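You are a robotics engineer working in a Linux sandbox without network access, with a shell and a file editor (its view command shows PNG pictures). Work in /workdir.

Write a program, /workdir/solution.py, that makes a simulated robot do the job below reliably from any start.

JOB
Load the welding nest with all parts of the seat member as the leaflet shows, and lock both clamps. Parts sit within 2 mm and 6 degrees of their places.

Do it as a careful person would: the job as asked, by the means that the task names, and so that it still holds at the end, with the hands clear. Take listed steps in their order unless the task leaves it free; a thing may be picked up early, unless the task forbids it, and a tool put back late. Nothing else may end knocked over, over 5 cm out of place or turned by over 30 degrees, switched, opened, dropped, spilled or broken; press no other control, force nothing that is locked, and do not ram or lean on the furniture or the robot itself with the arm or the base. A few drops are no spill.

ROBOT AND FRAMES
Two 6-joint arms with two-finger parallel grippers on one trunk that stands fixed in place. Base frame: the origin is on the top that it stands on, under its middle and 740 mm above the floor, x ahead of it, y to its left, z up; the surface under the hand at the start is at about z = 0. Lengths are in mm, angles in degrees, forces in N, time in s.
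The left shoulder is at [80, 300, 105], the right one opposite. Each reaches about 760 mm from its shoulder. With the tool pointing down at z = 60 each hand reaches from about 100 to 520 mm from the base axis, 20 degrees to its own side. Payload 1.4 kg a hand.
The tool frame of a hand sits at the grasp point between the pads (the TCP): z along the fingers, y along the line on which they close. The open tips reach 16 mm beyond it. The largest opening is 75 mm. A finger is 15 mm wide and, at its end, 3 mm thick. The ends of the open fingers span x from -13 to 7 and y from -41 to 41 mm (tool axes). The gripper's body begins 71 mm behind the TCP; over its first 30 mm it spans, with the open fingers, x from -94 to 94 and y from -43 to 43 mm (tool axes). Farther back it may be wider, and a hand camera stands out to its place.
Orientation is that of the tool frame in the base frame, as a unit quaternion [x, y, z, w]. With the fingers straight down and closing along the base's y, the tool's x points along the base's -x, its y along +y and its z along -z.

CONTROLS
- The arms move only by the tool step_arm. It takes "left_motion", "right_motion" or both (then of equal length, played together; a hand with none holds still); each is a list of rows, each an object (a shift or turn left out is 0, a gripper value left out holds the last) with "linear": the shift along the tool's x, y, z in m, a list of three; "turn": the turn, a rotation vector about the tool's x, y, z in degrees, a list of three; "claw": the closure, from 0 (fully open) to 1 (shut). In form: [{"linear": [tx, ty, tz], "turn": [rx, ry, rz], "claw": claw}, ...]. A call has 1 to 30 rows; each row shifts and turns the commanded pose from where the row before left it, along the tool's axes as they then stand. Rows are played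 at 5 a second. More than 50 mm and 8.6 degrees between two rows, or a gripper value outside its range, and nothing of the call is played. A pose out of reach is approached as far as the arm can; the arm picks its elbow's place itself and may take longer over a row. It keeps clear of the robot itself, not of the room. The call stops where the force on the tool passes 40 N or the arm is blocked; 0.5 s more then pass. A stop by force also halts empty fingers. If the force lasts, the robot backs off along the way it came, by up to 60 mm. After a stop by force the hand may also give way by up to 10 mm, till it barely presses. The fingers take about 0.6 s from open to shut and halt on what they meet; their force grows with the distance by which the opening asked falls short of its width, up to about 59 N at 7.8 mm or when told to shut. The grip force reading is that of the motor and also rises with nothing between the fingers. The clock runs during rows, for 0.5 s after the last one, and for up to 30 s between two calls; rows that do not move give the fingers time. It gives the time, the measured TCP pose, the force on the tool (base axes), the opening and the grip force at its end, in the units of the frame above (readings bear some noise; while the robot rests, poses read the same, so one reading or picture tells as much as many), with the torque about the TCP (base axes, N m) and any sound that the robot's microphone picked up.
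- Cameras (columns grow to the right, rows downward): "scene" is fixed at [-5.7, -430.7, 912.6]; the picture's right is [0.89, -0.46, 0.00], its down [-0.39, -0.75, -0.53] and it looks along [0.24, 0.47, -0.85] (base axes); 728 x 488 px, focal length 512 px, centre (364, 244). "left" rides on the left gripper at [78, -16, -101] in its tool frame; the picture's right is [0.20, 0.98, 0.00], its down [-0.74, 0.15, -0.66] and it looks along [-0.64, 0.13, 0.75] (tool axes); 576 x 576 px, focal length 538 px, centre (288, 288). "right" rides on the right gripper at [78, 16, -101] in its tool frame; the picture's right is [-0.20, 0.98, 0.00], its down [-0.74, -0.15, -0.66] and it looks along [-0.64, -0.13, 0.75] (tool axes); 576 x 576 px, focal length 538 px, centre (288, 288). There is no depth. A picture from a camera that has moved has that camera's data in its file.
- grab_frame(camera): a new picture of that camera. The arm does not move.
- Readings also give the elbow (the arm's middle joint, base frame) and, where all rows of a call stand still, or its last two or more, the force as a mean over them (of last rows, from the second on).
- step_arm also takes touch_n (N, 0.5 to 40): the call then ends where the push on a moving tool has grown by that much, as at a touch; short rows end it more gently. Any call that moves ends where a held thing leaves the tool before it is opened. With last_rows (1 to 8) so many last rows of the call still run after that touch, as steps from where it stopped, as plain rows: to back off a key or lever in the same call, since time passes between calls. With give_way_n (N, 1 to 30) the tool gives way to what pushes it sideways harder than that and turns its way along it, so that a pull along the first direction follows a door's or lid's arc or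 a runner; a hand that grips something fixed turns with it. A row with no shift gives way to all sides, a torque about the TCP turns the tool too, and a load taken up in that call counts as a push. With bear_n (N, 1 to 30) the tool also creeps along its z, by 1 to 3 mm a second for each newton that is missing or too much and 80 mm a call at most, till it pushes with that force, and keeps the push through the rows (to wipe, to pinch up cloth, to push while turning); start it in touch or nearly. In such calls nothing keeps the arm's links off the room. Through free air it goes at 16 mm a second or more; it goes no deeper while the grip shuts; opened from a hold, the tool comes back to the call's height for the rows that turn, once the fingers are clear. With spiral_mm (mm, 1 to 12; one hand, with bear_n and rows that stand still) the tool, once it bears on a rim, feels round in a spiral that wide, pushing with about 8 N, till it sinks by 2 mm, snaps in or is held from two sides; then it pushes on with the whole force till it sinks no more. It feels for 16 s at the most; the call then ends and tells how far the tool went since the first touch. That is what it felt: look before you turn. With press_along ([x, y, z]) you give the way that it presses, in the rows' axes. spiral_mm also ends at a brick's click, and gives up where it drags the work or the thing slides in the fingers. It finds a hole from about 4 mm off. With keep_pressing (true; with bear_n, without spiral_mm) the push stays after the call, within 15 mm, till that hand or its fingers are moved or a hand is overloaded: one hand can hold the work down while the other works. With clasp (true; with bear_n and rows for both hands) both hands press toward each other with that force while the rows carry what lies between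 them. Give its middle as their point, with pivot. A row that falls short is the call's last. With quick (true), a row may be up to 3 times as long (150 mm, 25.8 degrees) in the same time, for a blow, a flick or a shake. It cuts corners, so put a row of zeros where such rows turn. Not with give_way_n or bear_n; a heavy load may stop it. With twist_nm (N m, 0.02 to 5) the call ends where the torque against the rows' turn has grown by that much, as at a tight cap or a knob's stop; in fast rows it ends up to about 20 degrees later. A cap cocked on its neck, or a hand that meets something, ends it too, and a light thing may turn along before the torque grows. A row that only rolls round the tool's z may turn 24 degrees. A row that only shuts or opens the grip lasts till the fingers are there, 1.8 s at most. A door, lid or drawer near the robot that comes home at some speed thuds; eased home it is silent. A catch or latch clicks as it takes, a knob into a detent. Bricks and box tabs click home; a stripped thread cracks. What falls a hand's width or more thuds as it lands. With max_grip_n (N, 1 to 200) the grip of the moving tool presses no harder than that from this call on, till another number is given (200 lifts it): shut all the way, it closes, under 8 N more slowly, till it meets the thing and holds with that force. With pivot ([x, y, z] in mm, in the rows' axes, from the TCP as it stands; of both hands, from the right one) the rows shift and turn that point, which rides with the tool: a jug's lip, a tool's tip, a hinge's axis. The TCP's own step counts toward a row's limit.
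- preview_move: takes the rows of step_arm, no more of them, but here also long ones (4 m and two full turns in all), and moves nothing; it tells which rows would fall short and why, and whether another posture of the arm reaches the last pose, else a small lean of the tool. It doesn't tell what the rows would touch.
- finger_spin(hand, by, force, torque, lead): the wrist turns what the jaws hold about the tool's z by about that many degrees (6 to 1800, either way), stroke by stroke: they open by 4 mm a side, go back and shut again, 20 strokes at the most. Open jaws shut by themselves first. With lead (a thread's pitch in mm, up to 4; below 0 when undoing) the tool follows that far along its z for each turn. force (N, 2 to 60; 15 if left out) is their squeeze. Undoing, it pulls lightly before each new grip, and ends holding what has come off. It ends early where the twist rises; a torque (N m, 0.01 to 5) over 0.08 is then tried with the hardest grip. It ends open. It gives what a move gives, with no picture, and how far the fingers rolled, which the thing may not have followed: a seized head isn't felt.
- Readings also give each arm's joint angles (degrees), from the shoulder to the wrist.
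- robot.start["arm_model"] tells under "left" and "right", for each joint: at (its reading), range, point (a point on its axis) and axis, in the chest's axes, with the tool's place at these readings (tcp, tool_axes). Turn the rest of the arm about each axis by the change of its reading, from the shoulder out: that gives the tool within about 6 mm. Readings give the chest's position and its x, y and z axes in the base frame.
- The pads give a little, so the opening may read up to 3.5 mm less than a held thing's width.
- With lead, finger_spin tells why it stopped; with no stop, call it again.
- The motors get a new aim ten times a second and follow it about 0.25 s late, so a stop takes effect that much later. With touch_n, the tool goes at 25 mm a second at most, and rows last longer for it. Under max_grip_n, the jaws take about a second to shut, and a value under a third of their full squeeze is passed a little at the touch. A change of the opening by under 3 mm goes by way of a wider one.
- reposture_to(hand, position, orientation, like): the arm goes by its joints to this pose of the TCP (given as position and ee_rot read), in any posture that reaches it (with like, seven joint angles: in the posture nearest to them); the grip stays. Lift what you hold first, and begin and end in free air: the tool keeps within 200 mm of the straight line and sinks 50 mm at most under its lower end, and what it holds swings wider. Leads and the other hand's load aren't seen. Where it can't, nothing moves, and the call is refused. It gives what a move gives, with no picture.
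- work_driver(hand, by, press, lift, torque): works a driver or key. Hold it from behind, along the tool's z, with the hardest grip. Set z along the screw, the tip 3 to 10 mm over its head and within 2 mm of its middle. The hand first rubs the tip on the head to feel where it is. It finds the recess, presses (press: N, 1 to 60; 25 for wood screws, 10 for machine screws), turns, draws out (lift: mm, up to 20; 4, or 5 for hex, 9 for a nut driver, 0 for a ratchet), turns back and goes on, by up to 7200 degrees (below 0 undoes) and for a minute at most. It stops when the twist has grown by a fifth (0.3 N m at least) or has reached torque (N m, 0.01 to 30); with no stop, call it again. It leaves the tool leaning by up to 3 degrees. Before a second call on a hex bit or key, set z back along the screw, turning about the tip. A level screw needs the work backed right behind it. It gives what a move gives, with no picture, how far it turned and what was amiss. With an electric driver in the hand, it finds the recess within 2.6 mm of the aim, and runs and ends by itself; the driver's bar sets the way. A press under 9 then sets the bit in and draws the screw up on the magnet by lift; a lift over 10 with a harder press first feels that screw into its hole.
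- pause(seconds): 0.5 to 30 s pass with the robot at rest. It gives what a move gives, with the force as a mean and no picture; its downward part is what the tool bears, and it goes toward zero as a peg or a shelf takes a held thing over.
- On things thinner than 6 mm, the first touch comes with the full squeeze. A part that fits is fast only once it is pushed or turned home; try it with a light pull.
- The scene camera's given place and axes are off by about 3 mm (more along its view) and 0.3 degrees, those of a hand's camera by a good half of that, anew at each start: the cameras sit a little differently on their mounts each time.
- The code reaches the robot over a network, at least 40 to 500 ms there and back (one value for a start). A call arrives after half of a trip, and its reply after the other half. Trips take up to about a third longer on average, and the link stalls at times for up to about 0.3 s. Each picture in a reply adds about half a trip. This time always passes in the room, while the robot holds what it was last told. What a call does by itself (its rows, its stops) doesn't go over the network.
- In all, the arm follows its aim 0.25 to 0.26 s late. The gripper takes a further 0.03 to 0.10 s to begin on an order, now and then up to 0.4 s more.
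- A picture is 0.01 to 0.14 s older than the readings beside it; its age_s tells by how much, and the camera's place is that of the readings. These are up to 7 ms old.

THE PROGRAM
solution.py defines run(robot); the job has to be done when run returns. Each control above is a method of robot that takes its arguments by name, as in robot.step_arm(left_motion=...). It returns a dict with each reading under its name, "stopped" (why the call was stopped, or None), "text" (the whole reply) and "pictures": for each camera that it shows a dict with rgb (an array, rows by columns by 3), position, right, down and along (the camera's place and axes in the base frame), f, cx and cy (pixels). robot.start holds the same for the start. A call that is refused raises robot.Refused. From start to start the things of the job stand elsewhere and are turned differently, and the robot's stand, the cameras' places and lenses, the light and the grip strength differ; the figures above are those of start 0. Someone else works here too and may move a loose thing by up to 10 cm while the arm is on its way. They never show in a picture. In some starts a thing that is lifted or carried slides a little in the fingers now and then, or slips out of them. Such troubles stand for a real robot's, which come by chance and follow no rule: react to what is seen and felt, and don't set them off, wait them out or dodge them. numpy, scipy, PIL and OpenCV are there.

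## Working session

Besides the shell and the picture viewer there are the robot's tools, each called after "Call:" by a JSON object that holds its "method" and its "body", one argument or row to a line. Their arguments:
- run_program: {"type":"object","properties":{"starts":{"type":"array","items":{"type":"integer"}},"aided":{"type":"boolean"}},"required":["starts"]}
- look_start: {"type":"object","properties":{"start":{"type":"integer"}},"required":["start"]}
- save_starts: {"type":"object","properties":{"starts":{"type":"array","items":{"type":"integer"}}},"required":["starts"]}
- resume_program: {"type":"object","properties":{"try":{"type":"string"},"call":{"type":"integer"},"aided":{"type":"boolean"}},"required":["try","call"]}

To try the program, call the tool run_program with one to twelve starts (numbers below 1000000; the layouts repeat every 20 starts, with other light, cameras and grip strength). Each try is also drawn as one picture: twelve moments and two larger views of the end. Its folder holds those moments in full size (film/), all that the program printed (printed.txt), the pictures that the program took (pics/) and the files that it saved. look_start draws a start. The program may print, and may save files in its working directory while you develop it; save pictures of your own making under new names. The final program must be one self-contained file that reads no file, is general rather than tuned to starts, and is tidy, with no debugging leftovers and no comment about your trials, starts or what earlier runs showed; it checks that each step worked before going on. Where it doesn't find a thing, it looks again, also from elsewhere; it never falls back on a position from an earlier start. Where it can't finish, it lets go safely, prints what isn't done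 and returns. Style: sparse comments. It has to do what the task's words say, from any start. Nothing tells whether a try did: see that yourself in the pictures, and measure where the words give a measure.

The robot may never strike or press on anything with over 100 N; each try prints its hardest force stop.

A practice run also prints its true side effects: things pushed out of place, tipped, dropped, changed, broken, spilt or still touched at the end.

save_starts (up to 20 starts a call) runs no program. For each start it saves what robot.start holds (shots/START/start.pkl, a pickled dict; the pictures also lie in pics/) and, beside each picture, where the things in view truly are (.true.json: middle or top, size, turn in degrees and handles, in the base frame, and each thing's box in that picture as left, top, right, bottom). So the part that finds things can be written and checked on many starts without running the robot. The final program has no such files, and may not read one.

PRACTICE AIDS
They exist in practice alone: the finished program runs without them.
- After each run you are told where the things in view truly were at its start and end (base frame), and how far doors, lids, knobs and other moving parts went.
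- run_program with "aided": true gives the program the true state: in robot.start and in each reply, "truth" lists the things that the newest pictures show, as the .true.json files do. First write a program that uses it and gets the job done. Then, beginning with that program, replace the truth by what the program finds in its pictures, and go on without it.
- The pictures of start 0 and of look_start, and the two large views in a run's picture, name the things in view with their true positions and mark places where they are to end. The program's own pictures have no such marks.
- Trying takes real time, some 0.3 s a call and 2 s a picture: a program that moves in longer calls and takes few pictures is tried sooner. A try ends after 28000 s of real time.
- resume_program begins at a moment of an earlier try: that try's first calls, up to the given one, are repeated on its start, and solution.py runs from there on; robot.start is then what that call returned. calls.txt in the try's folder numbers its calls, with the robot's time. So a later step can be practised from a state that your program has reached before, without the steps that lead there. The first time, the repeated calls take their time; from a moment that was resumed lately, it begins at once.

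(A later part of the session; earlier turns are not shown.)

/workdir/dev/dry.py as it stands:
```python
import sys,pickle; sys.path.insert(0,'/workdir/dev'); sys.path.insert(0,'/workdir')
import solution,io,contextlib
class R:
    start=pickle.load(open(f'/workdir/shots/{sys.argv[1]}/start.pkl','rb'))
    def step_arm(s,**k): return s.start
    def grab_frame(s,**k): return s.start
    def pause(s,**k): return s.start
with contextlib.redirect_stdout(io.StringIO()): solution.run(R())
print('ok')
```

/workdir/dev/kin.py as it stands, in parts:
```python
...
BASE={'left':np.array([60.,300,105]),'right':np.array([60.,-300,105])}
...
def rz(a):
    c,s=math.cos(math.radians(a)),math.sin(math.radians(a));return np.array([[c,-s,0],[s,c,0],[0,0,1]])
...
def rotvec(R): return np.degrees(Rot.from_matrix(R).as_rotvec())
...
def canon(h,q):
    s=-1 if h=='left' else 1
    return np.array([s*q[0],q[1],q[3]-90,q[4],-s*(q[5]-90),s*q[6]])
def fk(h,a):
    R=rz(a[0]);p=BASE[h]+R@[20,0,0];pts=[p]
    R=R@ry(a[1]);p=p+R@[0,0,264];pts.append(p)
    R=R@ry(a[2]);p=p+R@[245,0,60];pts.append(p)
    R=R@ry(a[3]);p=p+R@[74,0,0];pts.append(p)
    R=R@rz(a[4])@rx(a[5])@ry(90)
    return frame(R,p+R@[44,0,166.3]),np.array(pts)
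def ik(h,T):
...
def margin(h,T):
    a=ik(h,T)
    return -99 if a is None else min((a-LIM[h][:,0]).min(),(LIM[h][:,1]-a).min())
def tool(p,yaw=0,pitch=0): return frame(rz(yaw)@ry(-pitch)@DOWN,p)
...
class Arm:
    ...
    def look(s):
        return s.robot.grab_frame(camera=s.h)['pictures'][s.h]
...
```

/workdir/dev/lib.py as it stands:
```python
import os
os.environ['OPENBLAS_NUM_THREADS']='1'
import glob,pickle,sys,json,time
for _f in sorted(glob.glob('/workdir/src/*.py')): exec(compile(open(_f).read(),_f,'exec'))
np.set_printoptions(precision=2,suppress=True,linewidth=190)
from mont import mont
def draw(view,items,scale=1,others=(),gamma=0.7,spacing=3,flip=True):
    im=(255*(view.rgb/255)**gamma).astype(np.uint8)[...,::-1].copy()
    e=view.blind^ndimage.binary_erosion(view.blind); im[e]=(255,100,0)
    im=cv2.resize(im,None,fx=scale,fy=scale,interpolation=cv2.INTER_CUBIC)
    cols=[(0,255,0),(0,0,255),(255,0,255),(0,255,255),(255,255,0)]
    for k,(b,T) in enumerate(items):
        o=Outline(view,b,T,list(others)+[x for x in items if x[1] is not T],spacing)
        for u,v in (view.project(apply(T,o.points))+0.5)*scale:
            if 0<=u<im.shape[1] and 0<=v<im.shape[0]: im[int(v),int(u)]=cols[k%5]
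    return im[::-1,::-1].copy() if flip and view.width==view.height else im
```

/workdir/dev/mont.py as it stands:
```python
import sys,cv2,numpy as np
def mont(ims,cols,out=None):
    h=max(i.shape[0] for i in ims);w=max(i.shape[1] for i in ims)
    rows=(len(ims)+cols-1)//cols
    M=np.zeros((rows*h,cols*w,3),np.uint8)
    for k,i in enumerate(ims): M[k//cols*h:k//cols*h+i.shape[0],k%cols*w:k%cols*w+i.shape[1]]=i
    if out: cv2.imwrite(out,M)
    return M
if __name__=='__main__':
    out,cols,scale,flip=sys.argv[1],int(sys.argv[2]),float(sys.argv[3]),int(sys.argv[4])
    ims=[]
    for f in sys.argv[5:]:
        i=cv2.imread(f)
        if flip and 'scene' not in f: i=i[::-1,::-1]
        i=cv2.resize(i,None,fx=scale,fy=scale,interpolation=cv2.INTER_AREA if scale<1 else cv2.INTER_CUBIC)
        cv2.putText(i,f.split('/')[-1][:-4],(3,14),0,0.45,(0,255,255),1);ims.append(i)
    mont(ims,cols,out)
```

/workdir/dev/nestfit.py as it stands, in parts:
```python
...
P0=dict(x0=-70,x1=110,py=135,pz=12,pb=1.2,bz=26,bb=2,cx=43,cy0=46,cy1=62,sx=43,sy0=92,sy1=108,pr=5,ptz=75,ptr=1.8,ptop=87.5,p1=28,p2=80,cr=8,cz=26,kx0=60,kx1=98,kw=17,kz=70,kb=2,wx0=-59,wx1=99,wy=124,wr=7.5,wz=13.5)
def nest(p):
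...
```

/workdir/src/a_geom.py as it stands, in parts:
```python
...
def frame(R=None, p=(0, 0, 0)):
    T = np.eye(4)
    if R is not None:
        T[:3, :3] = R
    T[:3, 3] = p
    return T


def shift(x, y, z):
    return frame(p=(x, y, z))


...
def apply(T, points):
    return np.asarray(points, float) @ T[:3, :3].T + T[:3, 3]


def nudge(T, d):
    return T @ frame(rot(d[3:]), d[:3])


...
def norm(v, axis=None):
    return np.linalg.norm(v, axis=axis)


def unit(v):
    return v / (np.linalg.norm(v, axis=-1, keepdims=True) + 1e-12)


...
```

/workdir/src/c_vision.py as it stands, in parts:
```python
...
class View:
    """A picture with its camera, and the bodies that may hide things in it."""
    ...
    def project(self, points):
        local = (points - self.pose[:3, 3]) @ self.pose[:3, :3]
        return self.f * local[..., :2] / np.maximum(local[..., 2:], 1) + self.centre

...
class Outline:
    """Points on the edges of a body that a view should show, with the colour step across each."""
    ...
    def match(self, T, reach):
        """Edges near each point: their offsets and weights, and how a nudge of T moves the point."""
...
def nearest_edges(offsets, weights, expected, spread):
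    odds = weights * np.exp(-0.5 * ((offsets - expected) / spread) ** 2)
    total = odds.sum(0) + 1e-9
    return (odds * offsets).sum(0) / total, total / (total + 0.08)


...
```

View /workdir/tmp/m.png

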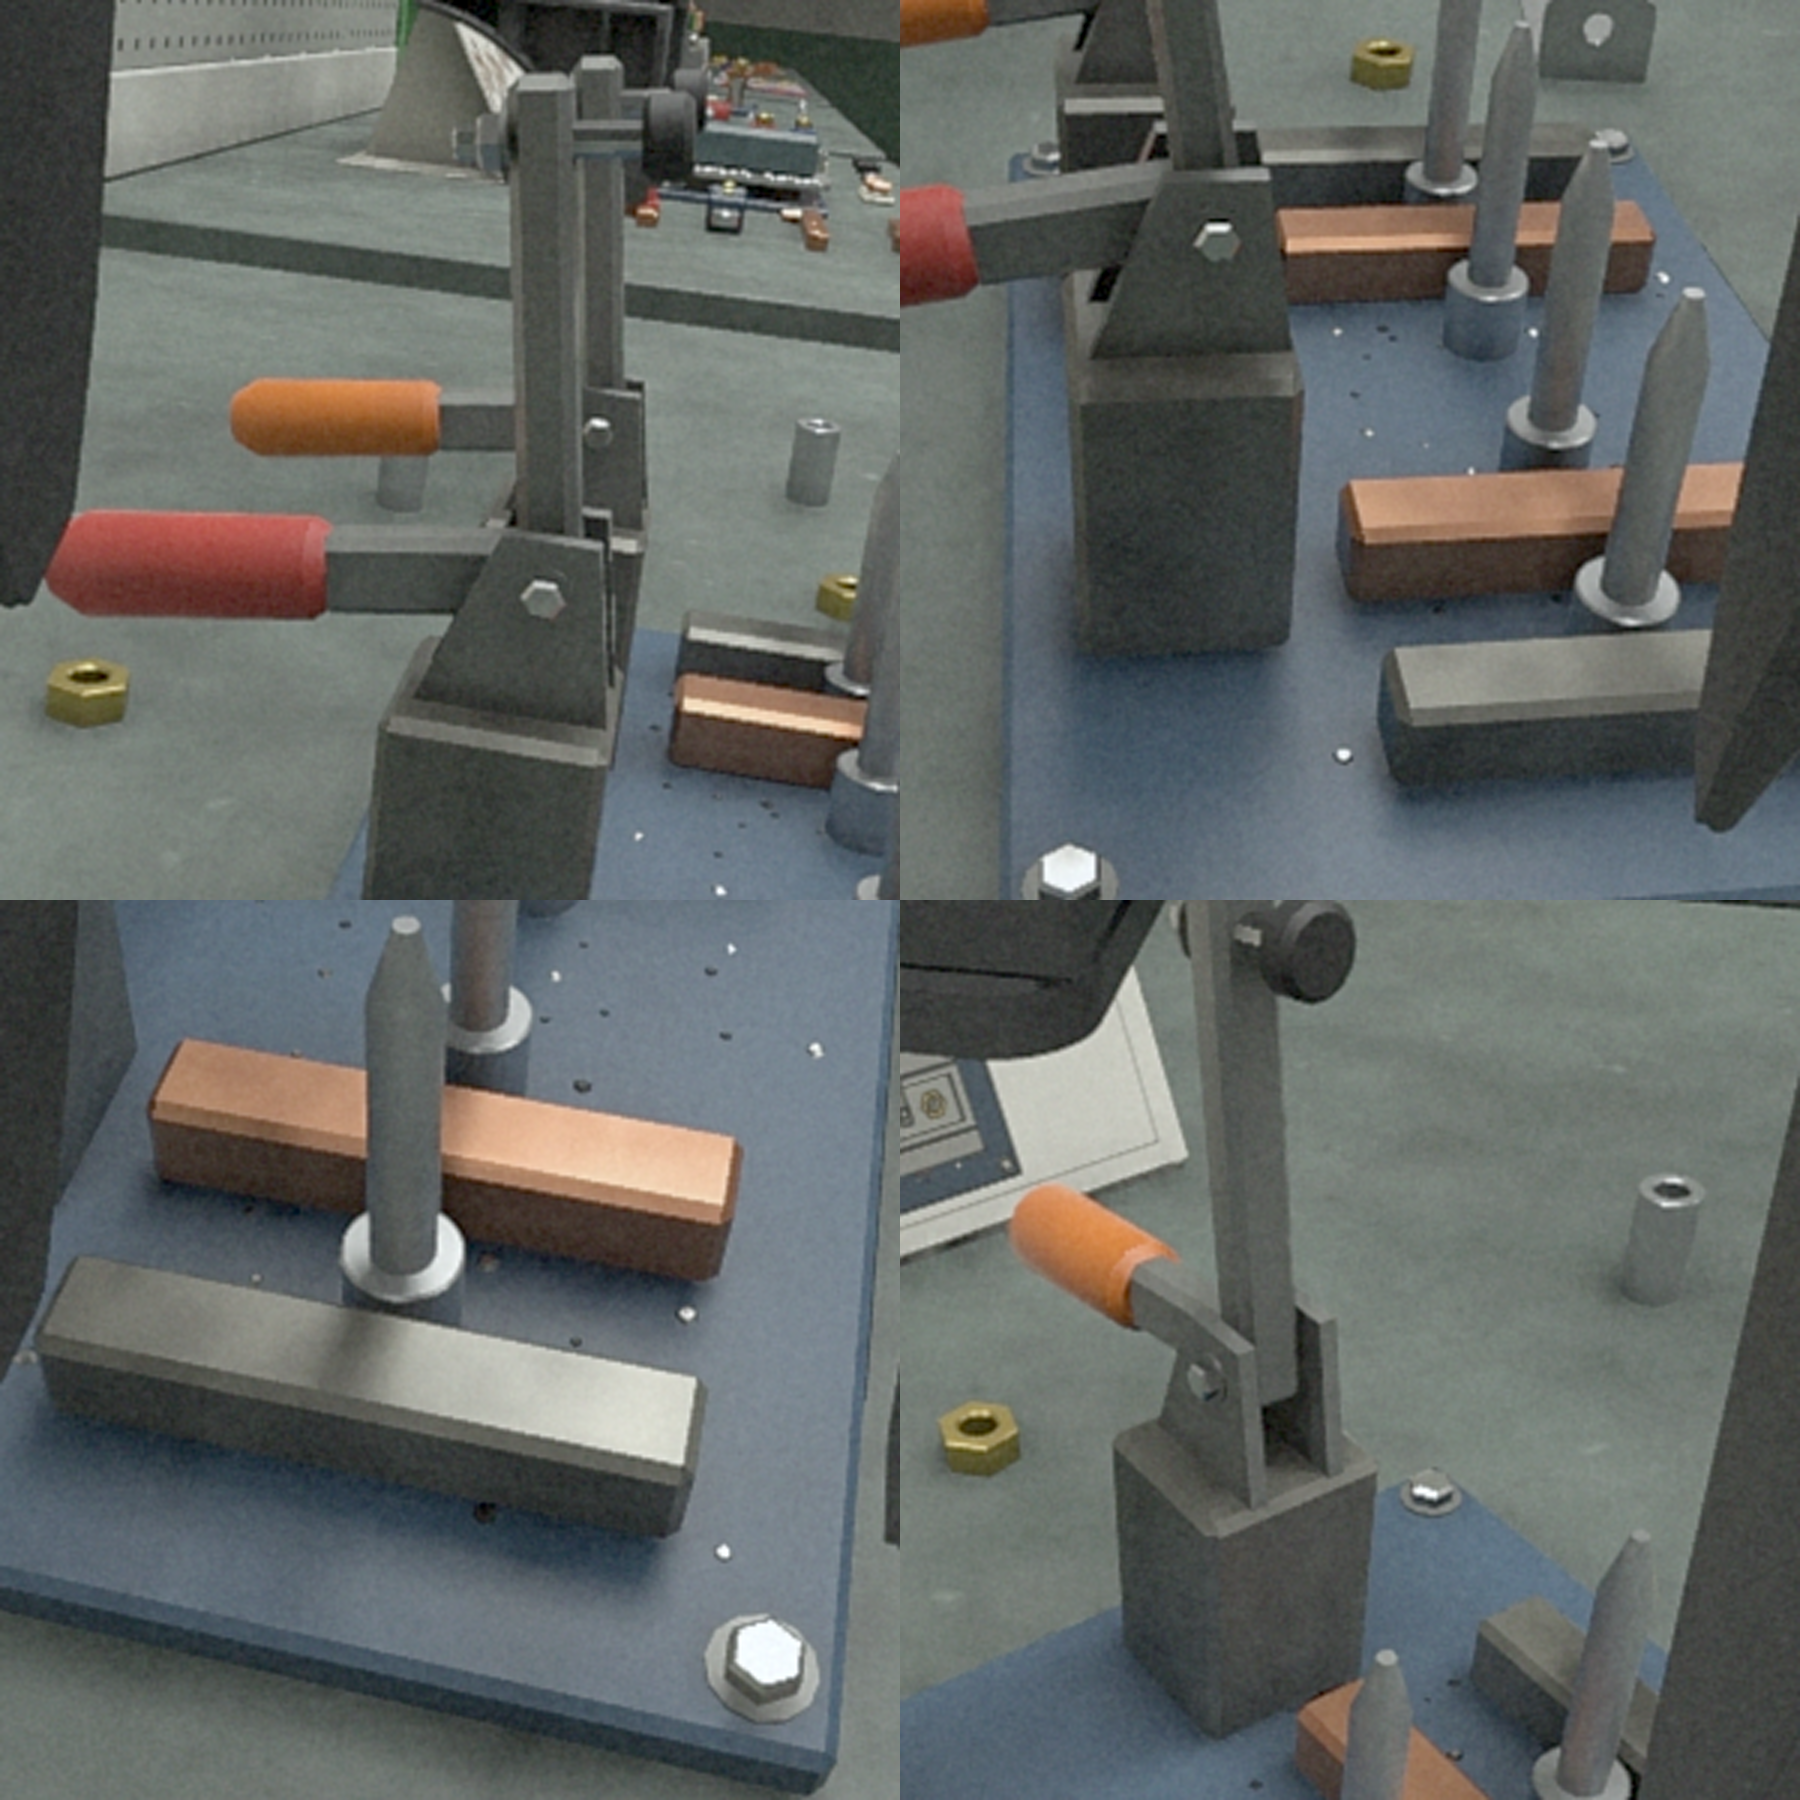

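```bash
cd /workdir; python3 dev/nestfit.py
```

```text
2 [ 0.04 -5.81  9.5  -0.72  2.97 -0.53] 0.4 821 0.26
3 [-1.29 -8.76  6.14 -1.98  0.27 -1.37] 0.38 605 0.23
4 [-0.4  -7.63  9.91  1.23  2.61  2.47] 0.34 607 0.23
5 [ 0.21 -6.49  7.44 -1.74  2.8  -0.74] 0.43 855 0.25
6 [ 1.5  -6.44  8.17 -0.84  2.35 -0.32] 0.43 908 0.22
7 [ 1.62 -4.62  3.13 -1.38 -0.1  -0.46] 0.38 721 0.24
8 [ 1.17 -5.75  2.6  -1.48 -0.36 -0.56] 0.42 683 0.21
9 [ 1.63 -2.17  3.1  -0.28 -0.32 -0.66] 0.4 866 0.25
10 [ 0.82 -0.38  0.92 -0.02 -0.7  -0.59] 0.44 672 0.23
11 [-0.61  0.35  0.16  0.38 -0.53 -0.92] 0.42 782 0.23
12 [ 0.63 -6.15  1.06 -0.36 -1.71  0.01] 0.39 562 0.22
23 [-6.1   4.18  2.59 -0.28  1.44  1.96] 0.28 875 0.25
24 [-5.25  2.55  4.25  0.64  0.34  1.74] 0.44 740 0.25
25 [-6.09  0.47  2.25 -0.08  0.72  1.4 ] 0.48 376 0.22[ WARN:0@0.793] global loadsave.cpp:1063 imwrite_ Unsupported depth image for selected encoder is fallbacked to CV_8U.
```

```bash
cd /workdir; cat > dev/pfit.py <<'EOF'
from lib import *
from scipy.spatial import cKDTree
def pfit(make,P,views,poses,fixed=(),spreads=(6,4,3,2,1.5,1,0.7,0.7),others=None,pose_sd=np.ones(6)*30,eps=0.2,psd=3):
    P=dict(P);keys=[k for k in P if k not in fixed];n=len(keys);poses=list(poses)
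    for sp in spreads:
        B=make(P);Bs=[make({**P,k:P[k]+eps}) for k in keys]
        N=n+6*len(views);H=np.diag(np.r_[np.ones(n)/psd**2,np.tile(1/np.asarray(pose_sd,float)**2,len(views))]);g=np.zeros(N);st=[]
        for i,(v,T) in enumerate(zip(views,poses)):
            ot=others(i,T) if others else ()
            o=Outline(v,B,T,ot,3);off,w,J=o.match(T,int(3*sp)+1);tg,tr=nearest_edges(off,w,0,sp)
            px=v.project(apply(T,o.points));A=np.zeros((len(o),N));A[:,n+6*i:n+6*i+6]=J
            tan=unit(o.ahead-o.points);eye=apply(inv(T),v.pose[:3,3])
            for j,b in enumerate(Bs):
                e=b.edges;fr=[((eye-e[:,:3])*e[:,k:k+3]).sum(1)>0 for k in(6,9)];e=e[(fr[0]!=fr[1])|(fr[0]&(e[:,12]>0))]
                a,d=e[:,:3],e[:,3:6]-e[:,:3];t=np.clip((o.points@d.T-(a*d).sum(1))/(d*d).sum(1),0,1)
                q=a+t[...,None]*d;dist=norm(q-o.points[:,None],2)+3*(1-np.abs(tan@unit(d).T));k=dist.argmin(1);r=np.arange(len(k))
                A[:,j]=((v.project(apply(T,q[r,k]))-px)*o.normals).sum(1)/eps*(dist[r,k]<3)
            H+=(A.T*tr)@A/sp**2;g+=(A.T*tr)@tg/sp**2;st.append((tr.mean(),np.sqrt((tr*tg**2).sum()/tr.sum())))
        x=np.linalg.solve(H,g)
        for j,k in enumerate(keys):P[k]+=float(np.clip(x[j],-max(0.3*abs(P[k]),.2),3))
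        poses=[nudge(T,x[n+6*i:n+6*i+6]) for i,T in enumerate(poses)]
        print(sp,np.mean(st,0),' '.join(f'{k}={P[k]:.2f}' for k in keys),flush=True)
    return P,poses
EOF
cat > dev/nestfit2.py <<'EOF'
from nestfit import *
from pfit import pfit
log=pickle.load(open('runs/005_start0/log.pkl','rb'))
out=pickle.load(open('tmp/nestposes.pkl','rb'))
vs=[]
for i,T in out:
    v=View(log[i][1]);h=log[i][0]
    m=np.zeros((576,576),np.uint8)
    pl=[(0,0),(576,0),(576,300),(510,340),(445,402),(430,398),(432,350),(500,10),(285,10),(262,58),(182,58),(165,315),(142,350),(125,345),(0,185)]
    cv2.fillPoly(m,[np.array(pl)],1);m=cv2.dilate(m,np.ones((9,9)))[::-1,::-1]>0
    v.blind=m if h=='left' else ndimage.binary_dilation(m[:,::-1],iterations=5)
    np.save(f'tmp/mask_{h}.npy',v.blind)
    vs.append(v)
poses=[T for i,T in out]
P,poses=pfit(nest,P0,vs,poses,fixed=('p2','pb','bb','kb'),spreads=(8,6,4,3,2,2))
P,poses=pfit(nest,P,vs,poses,fixed=('p2',),spreads=(1.5,1,1,.7,.7))
pickle.dump((P,[(i,T) for (i,_),T in zip(out,poses)]),open('tmp/nestP.pkl','wb'))
B=nest(P)
mont([draw(vs[k],[(B,poses[k])],1.4) for k in (3,4,7,12)],2,'tmp/m.png')
for (i,_),T in zip(out,poses): print(i,gap(shift(315,100,0),T))
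EOF
python3 dev/nestfit2.py
```

```text
8 [0.77 4.12] x0=-69.22 x1=108.74 py=134.04 pz=11.27 bz=28.59 cx=45.39 cy0=45.47 cy1=62.08 sx=44.79 sy0=91.61 sy1=108.19 pr=4.84 ptz=73.01 ptr=1.26 ptop=86.84 p1=28.26 cr=7.98 cz=27.23 kx0=58.09 kx1=96.27 kw=18.59 kz=68.00 wx0=-59.14 wx1=98.11 wy=123.44 wr=6.96 wz=12.27
6 [0.8  2.18] x0=-68.96 x1=108.95 py=134.66 pz=10.19 bz=28.12 cx=45.57 cy0=45.45 cy1=62.28 sx=45.20 sy0=91.41 sy1=108.59 pr=4.88 ptz=73.27 ptr=0.94 ptop=86.17 p1=28.10 cr=8.25 cz=26.84 kx0=57.80 kx1=96.07 kw=19.21 kz=66.65 wx0=-58.81 wx1=98.32 wy=123.42 wr=7.20 wz=11.32
4 [0.79 1.5 ] x0=-68.84 x1=109.37 py=135.13 pz=9.88 bz=28.04 cx=45.58 cy0=45.38 cy1=62.52 sx=45.43 sy0=91.37 sy1=108.85 pr=4.93 ptz=73.57 ptr=0.95 ptop=86.42 p1=28.10 cr=8.67 cz=26.54 kx0=57.95 kx1=96.18 kw=19.50 kz=66.48 wx0=-58.68 wx1=98.69 wy=123.70 wr=7.31 wz=11.26
3 [0.78 1.16] x0=-68.79 x1=109.45 py=135.18 pz=9.87 bz=28.08 cx=45.57 cy0=45.31 cy1=62.63 sx=45.57 sy0=91.25 sy1=108.86 pr=4.94 ptz=73.75 ptr=1.21 ptop=86.24 p1=28.14 cr=8.89 cz=26.34 kx0=57.96 kx1=96.07 kw=19.67 kz=66.55 wx0=-58.68 wx1=98.82 wy=123.71 wr=7.27 wz=11.59
2 [0.76 0.93] x0=-68.82 x1=109.41 py=135.13 pz=10.07 bz=28.23 cx=45.57 cy0=45.27 cy1=62.70 sx=45.61 sy0=91.15 sy1=108.92 pr=4.95 ptz=73.96 ptr=1.38 ptop=86.11 p1=28.16 cr=8.98 cz=26.46 kx0=57.97 kx1=95.94 kw=19.77 kz=67.13 wx0=-58.70 wx1=98.79 wy=123.79 wr=7.21 wz=11.97
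2 [0.76 0.88] x0=-68.82 x1=109.38 py=135.11 pz=10.12 bz=28.27 cx=45.56 cy0=45.25 cy1=62.70 sx=45.61 sy0=91.14 sy1=108.92 pr=4.95 ptz=74.01 ptr=1.49 ptop=85.98 p1=28.18 cr=9.00 cz=26.48 kx0=57.98 kx1=95.86 kw=19.78 kz=67.57 wx0=-58.71 wx1=98.75 wy=123.80 wr=7.18 wz=12.16
1.5 [0.74 0.78] x0=-68.92 x1=109.55 py=135.25 pz=10.80 pb=1.79 bz=28.45 bb=1.64 cx=45.46 cy0=45.27 cy1=62.68 sx=45.54 sy0=91.18 sy1=108.88 pr=4.96 ptz=74.38 ptr=1.61 ptop=86.26 p1=28.16 cr=9.05 cz=26.88 kx0=58.12 kx1=95.67 kw=19.67 kz=68.10 kb=1.58 wx0=-58.71 wx1=98.66 wy=123.88 wr=7.22 wz=12.63
1 [0.71 0.65] x0=-68.96 x1=109.47 py=135.18 pz=11.01 pb=1.81 bz=28.58 bb=1.66 cx=45.45 cy0=45.19 cy1=62.75 sx=45.55 sy0=91.15 sy1=108.93 pr=4.96 ptz=74.56 ptr=1.61 ptop=86.53 p1=28.13 cr=9.07 cz=27.14 kx0=58.14 kx1=95.59 kw=19.62 kz=68.44 kb=1.47 wx0=-58.73 wx1=98.61 wy=123.86 wr=7.24 wz=12.71
1 [0.71 0.62] x0=-68.97 x1=109.42 py=135.14 pz=11.11 pb=1.83 bz=28.64 bb=1.67 cx=45.43 cy0=45.15 cy1=62.78 sx=45.55 sy0=91.12 sy1=108.94 pr=4.96 ptz=74.70 ptr=1.59 ptop=86.63 p1=28.12 cr=9.08 cz=27.23 kx0=58.12 kx1=95.54 kw=19.60 kz=68.63 kb=1.44 wx0=-58.72 wx1=98.58 wy=123.85 wr=7.26 wz=12.70
0.7 [0.67 0.53] x0=-69.07 x1=109.37 py=135.06 pz=11.27 pb=1.83 bz=28.80 bb=1.71 cx=45.39 cy0=45.10 cy1=62.82 sx=45.54 sy0=91.10 sy1=108.96 pr=4.96 ptz=74.85 ptr=1.60 ptop=86.81 p1=28.12 cr=9.08 cz=27.41 kx0=58.08 kx1=95.50 kw=19.61 kz=68.94 kb=1.45 wx0=-58.72 wx1=98.55 wy=123.83 wr=7.27 wz=12.76
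0.7 [0.67 0.52] x0=-69.12 x1=109.34 py=134.98 pz=11.40 pb=1.82 bz=28.96 bb=1.73 cx=45.39 cy0=45.09 cy1=62.82 sx=45.52 sy0=91.08 sy1=108.94 pr=4.96 ptz=74.96 ptr=1.61 ptop=87.00 p1=28.12 cr=9.08 cz=27.59 kx0=58.06 kx1=95.49 kw=19.62 kz=69.16 kb=1.47 wx0=-58.68 wx1=98.54 wy=123.81 wr=7.29 wz=12.75
2 [ 1.49 -5.96  4.68 -0.96 -0.03 -0.6 ]
3 [-1.47 -9.08  9.23 -2.67  1.28 -0.37]
4 [ 5.84 -6.98  5.79 -0.8   0.88 -0.06]
5 [-0.24 -7.24  4.7  -1.38  0.16 -0.5 ]
6 [ 1.95 -5.86  5.35 -1.1  -0.12 -0.52]
7 [ 1.16 -3.91  6.63 -0.61  0.18 -0.53]
8 [ 0.9  -5.34  6.2  -0.49  0.11 -0.76]
9 [ 1.21 -0.74  5.61 -0.22 -0.26 -0.66]
10 [ 0.86  2.63  3.32  0.03 -0.56 -0.62]
11 [-0.11  2.26  2.75  0.32 -0.37 -0.98]
12 [ 1.1   3.21  2.64  0.16 -0.49 -0.42]
23 [-6.14  1.43  5.64  0.5   0.88  1.84]
24 [-5.55  0.2   6.83  0.74  0.31  1.68]
25 [-7.38 -1.72  5.4   0.31  0.94  1.58]
```

```bash
cd /workdir; cat > dev/fing.py <<'EOF'
from lib import *
log=pickle.load(open('runs/005_start0/log.pkl','rb'))
ims=[]
for i in (17,18,20,28,29,31):
    h,p,r=log[i]
    T=frame(Rotation.from_quat(r[h+'_ee_rot']).as_matrix(),r[h+'_position']);v=View(p);print(h,r[h+'_width']);print((inv(T)@v.pose)[:3].round(4).tolist())
    im=(255*np.clip(cv2.GaussianBlur(v.rgb,(0,0),0.8)/120,0,1)**0.8).astype(np.uint8)[::-1,::-1,::-1].copy()
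    ims.append(im)
mont(ims,3,'tmp/m.png')
EOF
python3 dev/fing.py
```

```text
left 75.0
[[0.2019, -0.7385, -0.6433, 77.5888], [0.9794, 0.1517, 0.1332, -17.1858], [-0.0008, -0.657, 0.7539, -101.0416]]
left 45.0
[[0.2025, -0.7384, -0.6433, 77.5528], [0.9793, 0.1519, 0.1339, -17.2764], [-0.0012, -0.657, 0.7539, -100.9392]]
left 0.0
[[0.2014, -0.7387, -0.6433, 77.6885], [0.9795, 0.1517, 0.1324, -16.9999], [-0.0002, -0.6568, 0.7541, -101.1452]]
right 75.0
[[-0.204, -0.7373, -0.644, 77.8111], [0.979, -0.1533, -0.1345, 16.3895], [0.0005, -0.6579, 0.7531, -102.004]]
right 45.0
[[-0.2029, -0.7384, -0.6432, 77.6065], [0.9792, -0.1518, -0.1346, 16.3906], [0.0018, -0.6571, 0.7538, -102.0592]]
right 0.0
[[-0.2036, -0.7375, -0.6439, 77.5698], [0.9791, -0.1523, -0.1351, 16.0462], [0.0016, -0.658, 0.753, -102.1627]]
```

View /workdir/tmp/m.png

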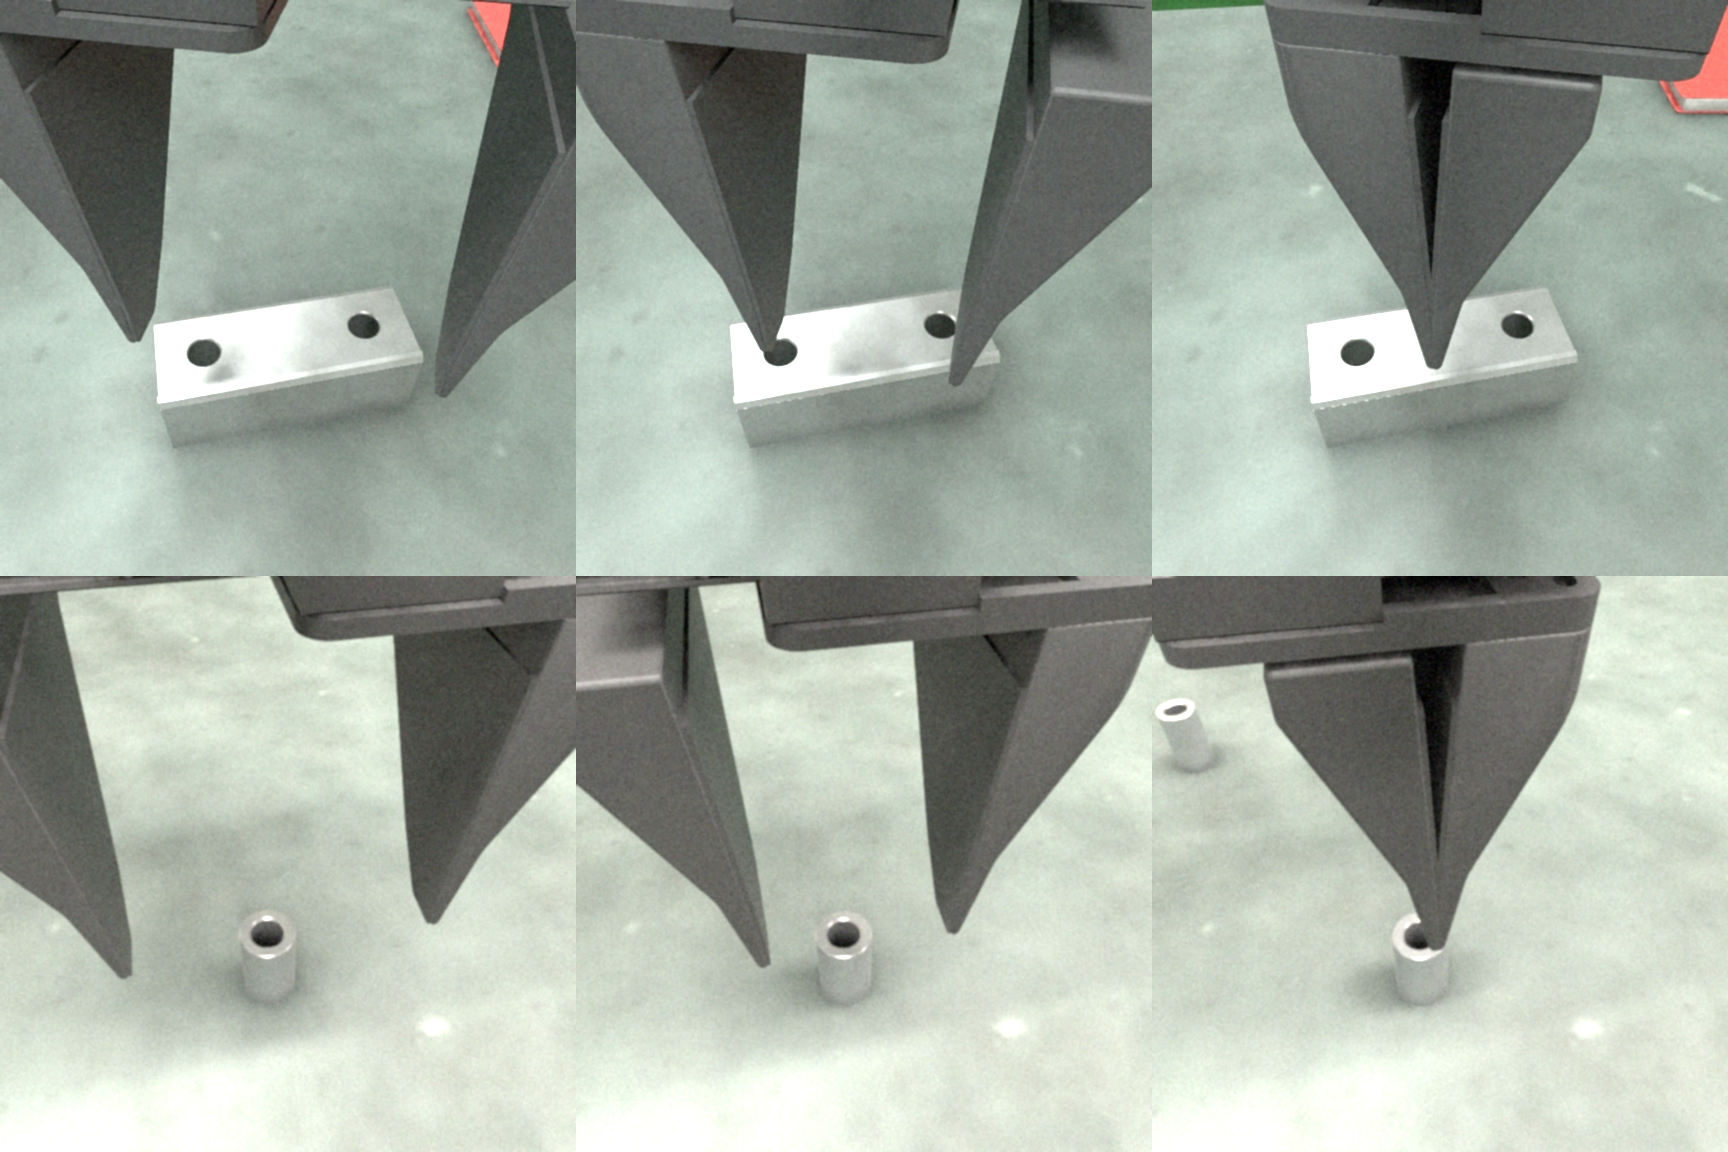

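```bash
cd /workdir; cat > dev/fing2.py <<'EOF'
from lib import *
M={}
for h in('left','right'):
    Ms=[];ims=[]
    for s in range(20):
        r=pickle.load(open(f'shots/{s}/start.pkl','rb'));v=View(r['pictures'][h])
        T=frame(Rotation.from_quat(r[h+'_ee_rot']).as_matrix(),r[h+'_position']);Ms.append(inv(T)@v.pose)
        c=(137,185) if h=='left' else (450,182)
        ims.append(cv2.resize(np.clip(v.rgb[c[1]-20:c[1]+20,c[0]-20:c[0]+20,::-1]*1.7,0,255).astype(np.uint8),None,fx=3,fy=3,interpolation=0))
        ims[-1][::30]=255;ims[-1][:,::30]=255
    Ms=np.array(Ms);R=Rotation.from_matrix(Ms[:,:3,:3]).mean();M[h]=frame(R.as_matrix(),Ms[:,:3,3].mean(0))
    print(M[h].round(4).tolist(),R.as_rotvec(degrees=True),np.std([gap(M[h],m) for m in Ms],0))
    mont(ims,10,f'tmp/tip_{h}.png')
mont([cv2.imread(f'tmp/tip_{h}.png') for h in M],1,'tmp/m.png')
# finger A: y<0, B: y>0 ; flipped montage coords
obs={'A tip':[('left',75,441,397),('left',45,955,386),('right',75,432,924),('right',45,952,935)],
'B tip':[('left',75,138,342),('left',45,769,352),('right',75,128,978),('right',45,767,967)],
'A knee out':[('left',75,504,330),('left',45,1002,321),('left',0,1463,302),('right',75,481,848),('right',45,994,861),('right',0,1465,882)],
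'B knee out':[('left',75,82,265),('left',45,722,276),('left',0,1405,299),('right',75,65,915),('right',45,720,903),('right',0,1405,883)],
'A shoulder out':[('left',0,1592,134),('right',45,1116,708),('right',0,1566,721)],
'B shoulder out':[('left',0,1300,132),('right',0,1277,722),('left',45,605,117)],
'A back':[('right',75,415,895),('right',45,937,905),('left',75,438,362)],
'B back':[('left',75,155,310),('left',45,784,322),('right',75,131,945)],
'A backtop':[('right',75,394,636),('right',45,914,643)],
'B backtop':[('left',75,175,48),('left',45,807,55)],
'A front':[('left',75,560,153),('left',45,1030,139),('left',0,1445,122),('right',75,534,676),('right',45,1020,688)],
'B front':[('left',75,25,90),('left',45,690,100),('left',0,1409,116),('right',75,3,735),('right',45,684,712)],
'A top out':[('left',0,1602,85)],
'slider L':[('left',75,255,50),('left',45,940,63),('left',0,1695,79)],
'slider R':[('right',75,305,638),('right',45,775,650),('right',0,1172,667)],
}
for k,o in obs.items():
    if len(o)<2: continue
    sg=-1 if k[0]=='A' or k=='slider R' else 1
    A=np.zeros((3,3));b=np.zeros(3);L=[]
    for h,w,u,v in o:
        d=unit(M[h][:3,:3]@[287.5-u%576,287.5-v%576,538.2]);c=M[h][:3,3]-[0,sg*w/2,0];Q=np.eye(3)-np.outer(d,d);A+=Q;b+=Q@c;L.append((Q,c))
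    p=np.linalg.solve(A,b);print(k,p,np.array([norm(Q@(p-c)) for Q,c in L]))
EOF
python3 dev/fing2.py
```

```text
[[0.2028, -0.7385, -0.643, 77.5203], [0.9792, 0.1528, 0.1334, -16.3104], [-0.0002, -0.6567, 0.7541, -101.3209], [0.0, 0.0, 0.0, 1.0]] [-34.36 -27.96  74.71] [0.76 0.64 0.5  0.05 0.09 0.06]
[[-0.2034, -0.7386, -0.6427, 77.5816], [0.9791, -0.1533, -0.1336, 16.1337], [0.0002, -0.6564, 0.7544, -102.3727], [0.0, 0.0, 0.0, 1.0]] [-29.48 -36.25  96.85] [0.21 0.27 0.26 0.06 0.09 0.06]
A tip [ 2.23 -2.46 20.75] [0.74 0.39 0.4  0.98]
B tip [ 1.89  3.92 20.82] [0.51 0.8  0.9  0.55]
A knee out [  5.37  -6.65 -12.38] [2.21 1.49 0.59 0.31 0.78 2.72]
B knee out [  5.61   8.4  -12.85] [0.56 0.42 2.48 1.5  0.75 0.38]
A shoulder out [  1.47 -23.76 -48.87] [4.52 2.41 2.4 ]
B shoulder out [ -1.86  26.62 -47.44] [1.68 2.96 1.42]
A back [-9.01 -1.84 21.92] [0.46 0.99 0.69]
B back [-9.9   3.62 22.04] [1.12 0.9  1.37]
A backtop [-49.58  -0.93 -35.9 ] [0.15 0.15]
B backtop [-51.47   2.59 -37.02] [0.17 0.17]
A front [  5.78  -3.01 -55.75] [0.78 0.92 0.73 0.18 0.95]
B front [  5.52   4.77 -56.33] [0.33 0.4  1.36 0.85 1.34]
slider L [  7.8  -34.79 -67.32] [0.15 0.18 0.04]
slider R [  7.75  36.49 -66.89] [0.18 0.28 0.11]
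```

View /workdir/tmp/m.png

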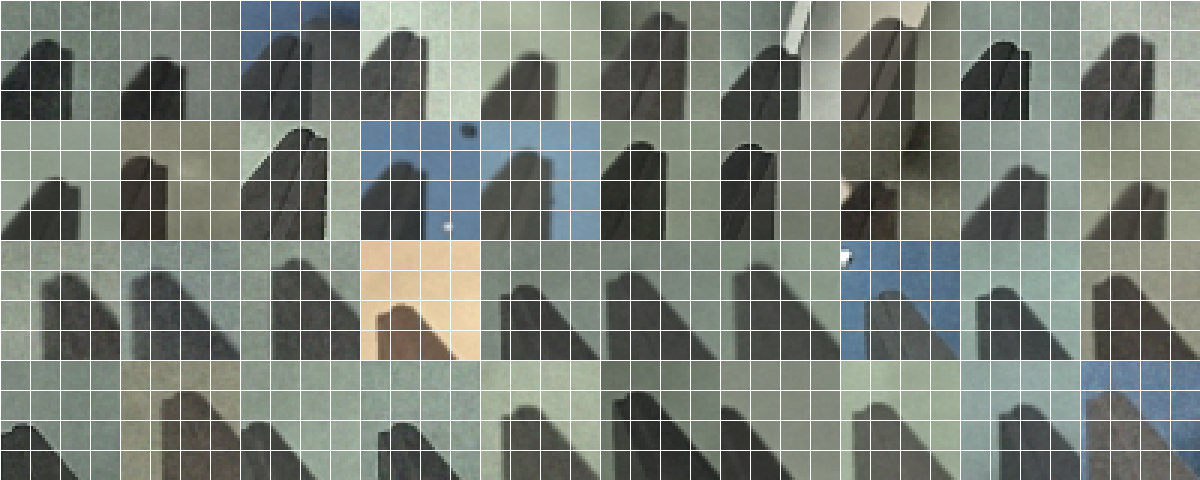

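```bash
cd /workdir; cat >> dev/kin.py <<'EOF'
class JArm(Arm):
    def goq(s,q,still=0,claw=None,step=40,**kw):
        q0=ik(s.h,s.cmd);n=1
        while True:
            Ts=[fk(s.h,q0+(q-q0)*i/n)[0] for i in range(n+1)]
            Ds=[np.linalg.inv(a)@b for a,b in zip(Ts,Ts[1:])]
            if all(np.linalg.norm(D[:3,3])<step and np.linalg.norm(rotvec(D[:3,:3]))<8 for D in Ds):break
            n+=1
        assert min(margin(s.h,x) for x in Ts)>0,(s.h,q)
        rows=[{'linear':list(D[:3,3]/1000),'turn':list(rotvec(D[:3,:3]))} for D in Ds]
        if claw is not None: rows[0]['claw']=claw
        rows+=[{}]*still
        for i in range(0,len(rows),30):
            s.r=s.robot.step_arm(**{s.h+'_motion':rows[i:i+30]},**kw)
            if s.r['stopped'] or 'short' in s.r['text']: print(s.r['text'])
        s.cmd=Ts[-1];return s.r
    def q(s): return canon(s.h,s.r[s.h+'_joint angles'])
EOF
cat > solution.py <<'EOF'
import sys,pickle; sys.path.insert(0,'/workdir/dev')
from kin import *
def run(robot):
    log=[]
    tr=robot.start.get('truth') or [{'name':'red nest clamp','pivot':[387,254,93]}]
    n=np.array([t for t in tr if t['name']=='red nest clamp'][0]['pivot'])-[72,54,93]
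    def rec(a,tag,pic=True):
        p=a.look() if pic else None
        log.append(dict(tag=tag,h=a.h,pic=p,cmd=ik(a.h,a.cmd),r={k:v for k,v in a.r.items() if k not in('pictures','truth')},nest=n))
    def scene():
        g=robot.grab_frame(camera='scene');log.append(dict(tag='scene',pic=g['pictures']['scene'],truth=g.get('truth'),q={h:A[h].q() for h in A}))
    A={h:JArm(robot,h) for h in('left','right')}
    S={'left':1,'right':-1}
    def high(a,az): return np.r_[az,ik('left',tool([330,300,280],0,32))[1:]]
    for h,a in A.items():
        a.goq(high(a,a.q()[0]));a.goq(high(a,S[h]*100))
    scene()
    h='left' if n[1]>=0 else 'right';a=A[h];s=S[h]
    a.goq(high(a,s*50),still=2)
    for c in(0,.4,.75,1): a.goq(high(a,s*50),claw=c,still=2);rec(a,'finger')
    az=np.degrees(np.arctan2(*(n-BASE[h])[1::-1]))
    a.goq(high(a,az),claw=0)
    a.goq(ik(h,tool(n+[-60,0,200],az,20)))
    rng=np.random.default_rng(1)
    for k in range(22):
        while True:
            yaw=-s*rng.uniform(0,110);d=rng.uniform(-20,90)
            p=n+[0,0,rng.uniform(120,170)]-rz(yaw)@[d,rng.uniform(-20,20),0];p[0]=min(p[0],n[0]-10-60*max(0,np.cos(np.radians(yaw))))
            T=tool(p,yaw,rng.uniform(-5,12))
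            if margin(h,T)>2:break
        a.goq(ik(h,T),still=2);rec(a,'nest')
    q0=ik(h,tool(n+[-5,s*60,125],-s*90,0))
    a.goq(q0,still=2);rec(a,'step')
    for j in range(6):
        amp=[.8,2.5,2.5,2.5,2.5,2.5][j]
        for k,x in enumerate([.25,.5,.75,1,.5,0,-.25,-.5,-.6,-.7,-.8,-.9,-1,0]):
            q=q0.copy();q[j]+=amp*x;a.goq(q);rec(a,f'step{j}',k in(3,6,12))
    a.goq(ik(h,tool(n+[-60,0,200],az,20)))
    for h,a in A.items():
        a.goq(high(a,a.q()[0]));a.goq(high(a,S[h]*140))
    scene()
    pickle.dump(log,open('log.pkl','wb'))
EOF
python3 dev/dry.py 2; rm -f log.pkl
```

```text
ok
```

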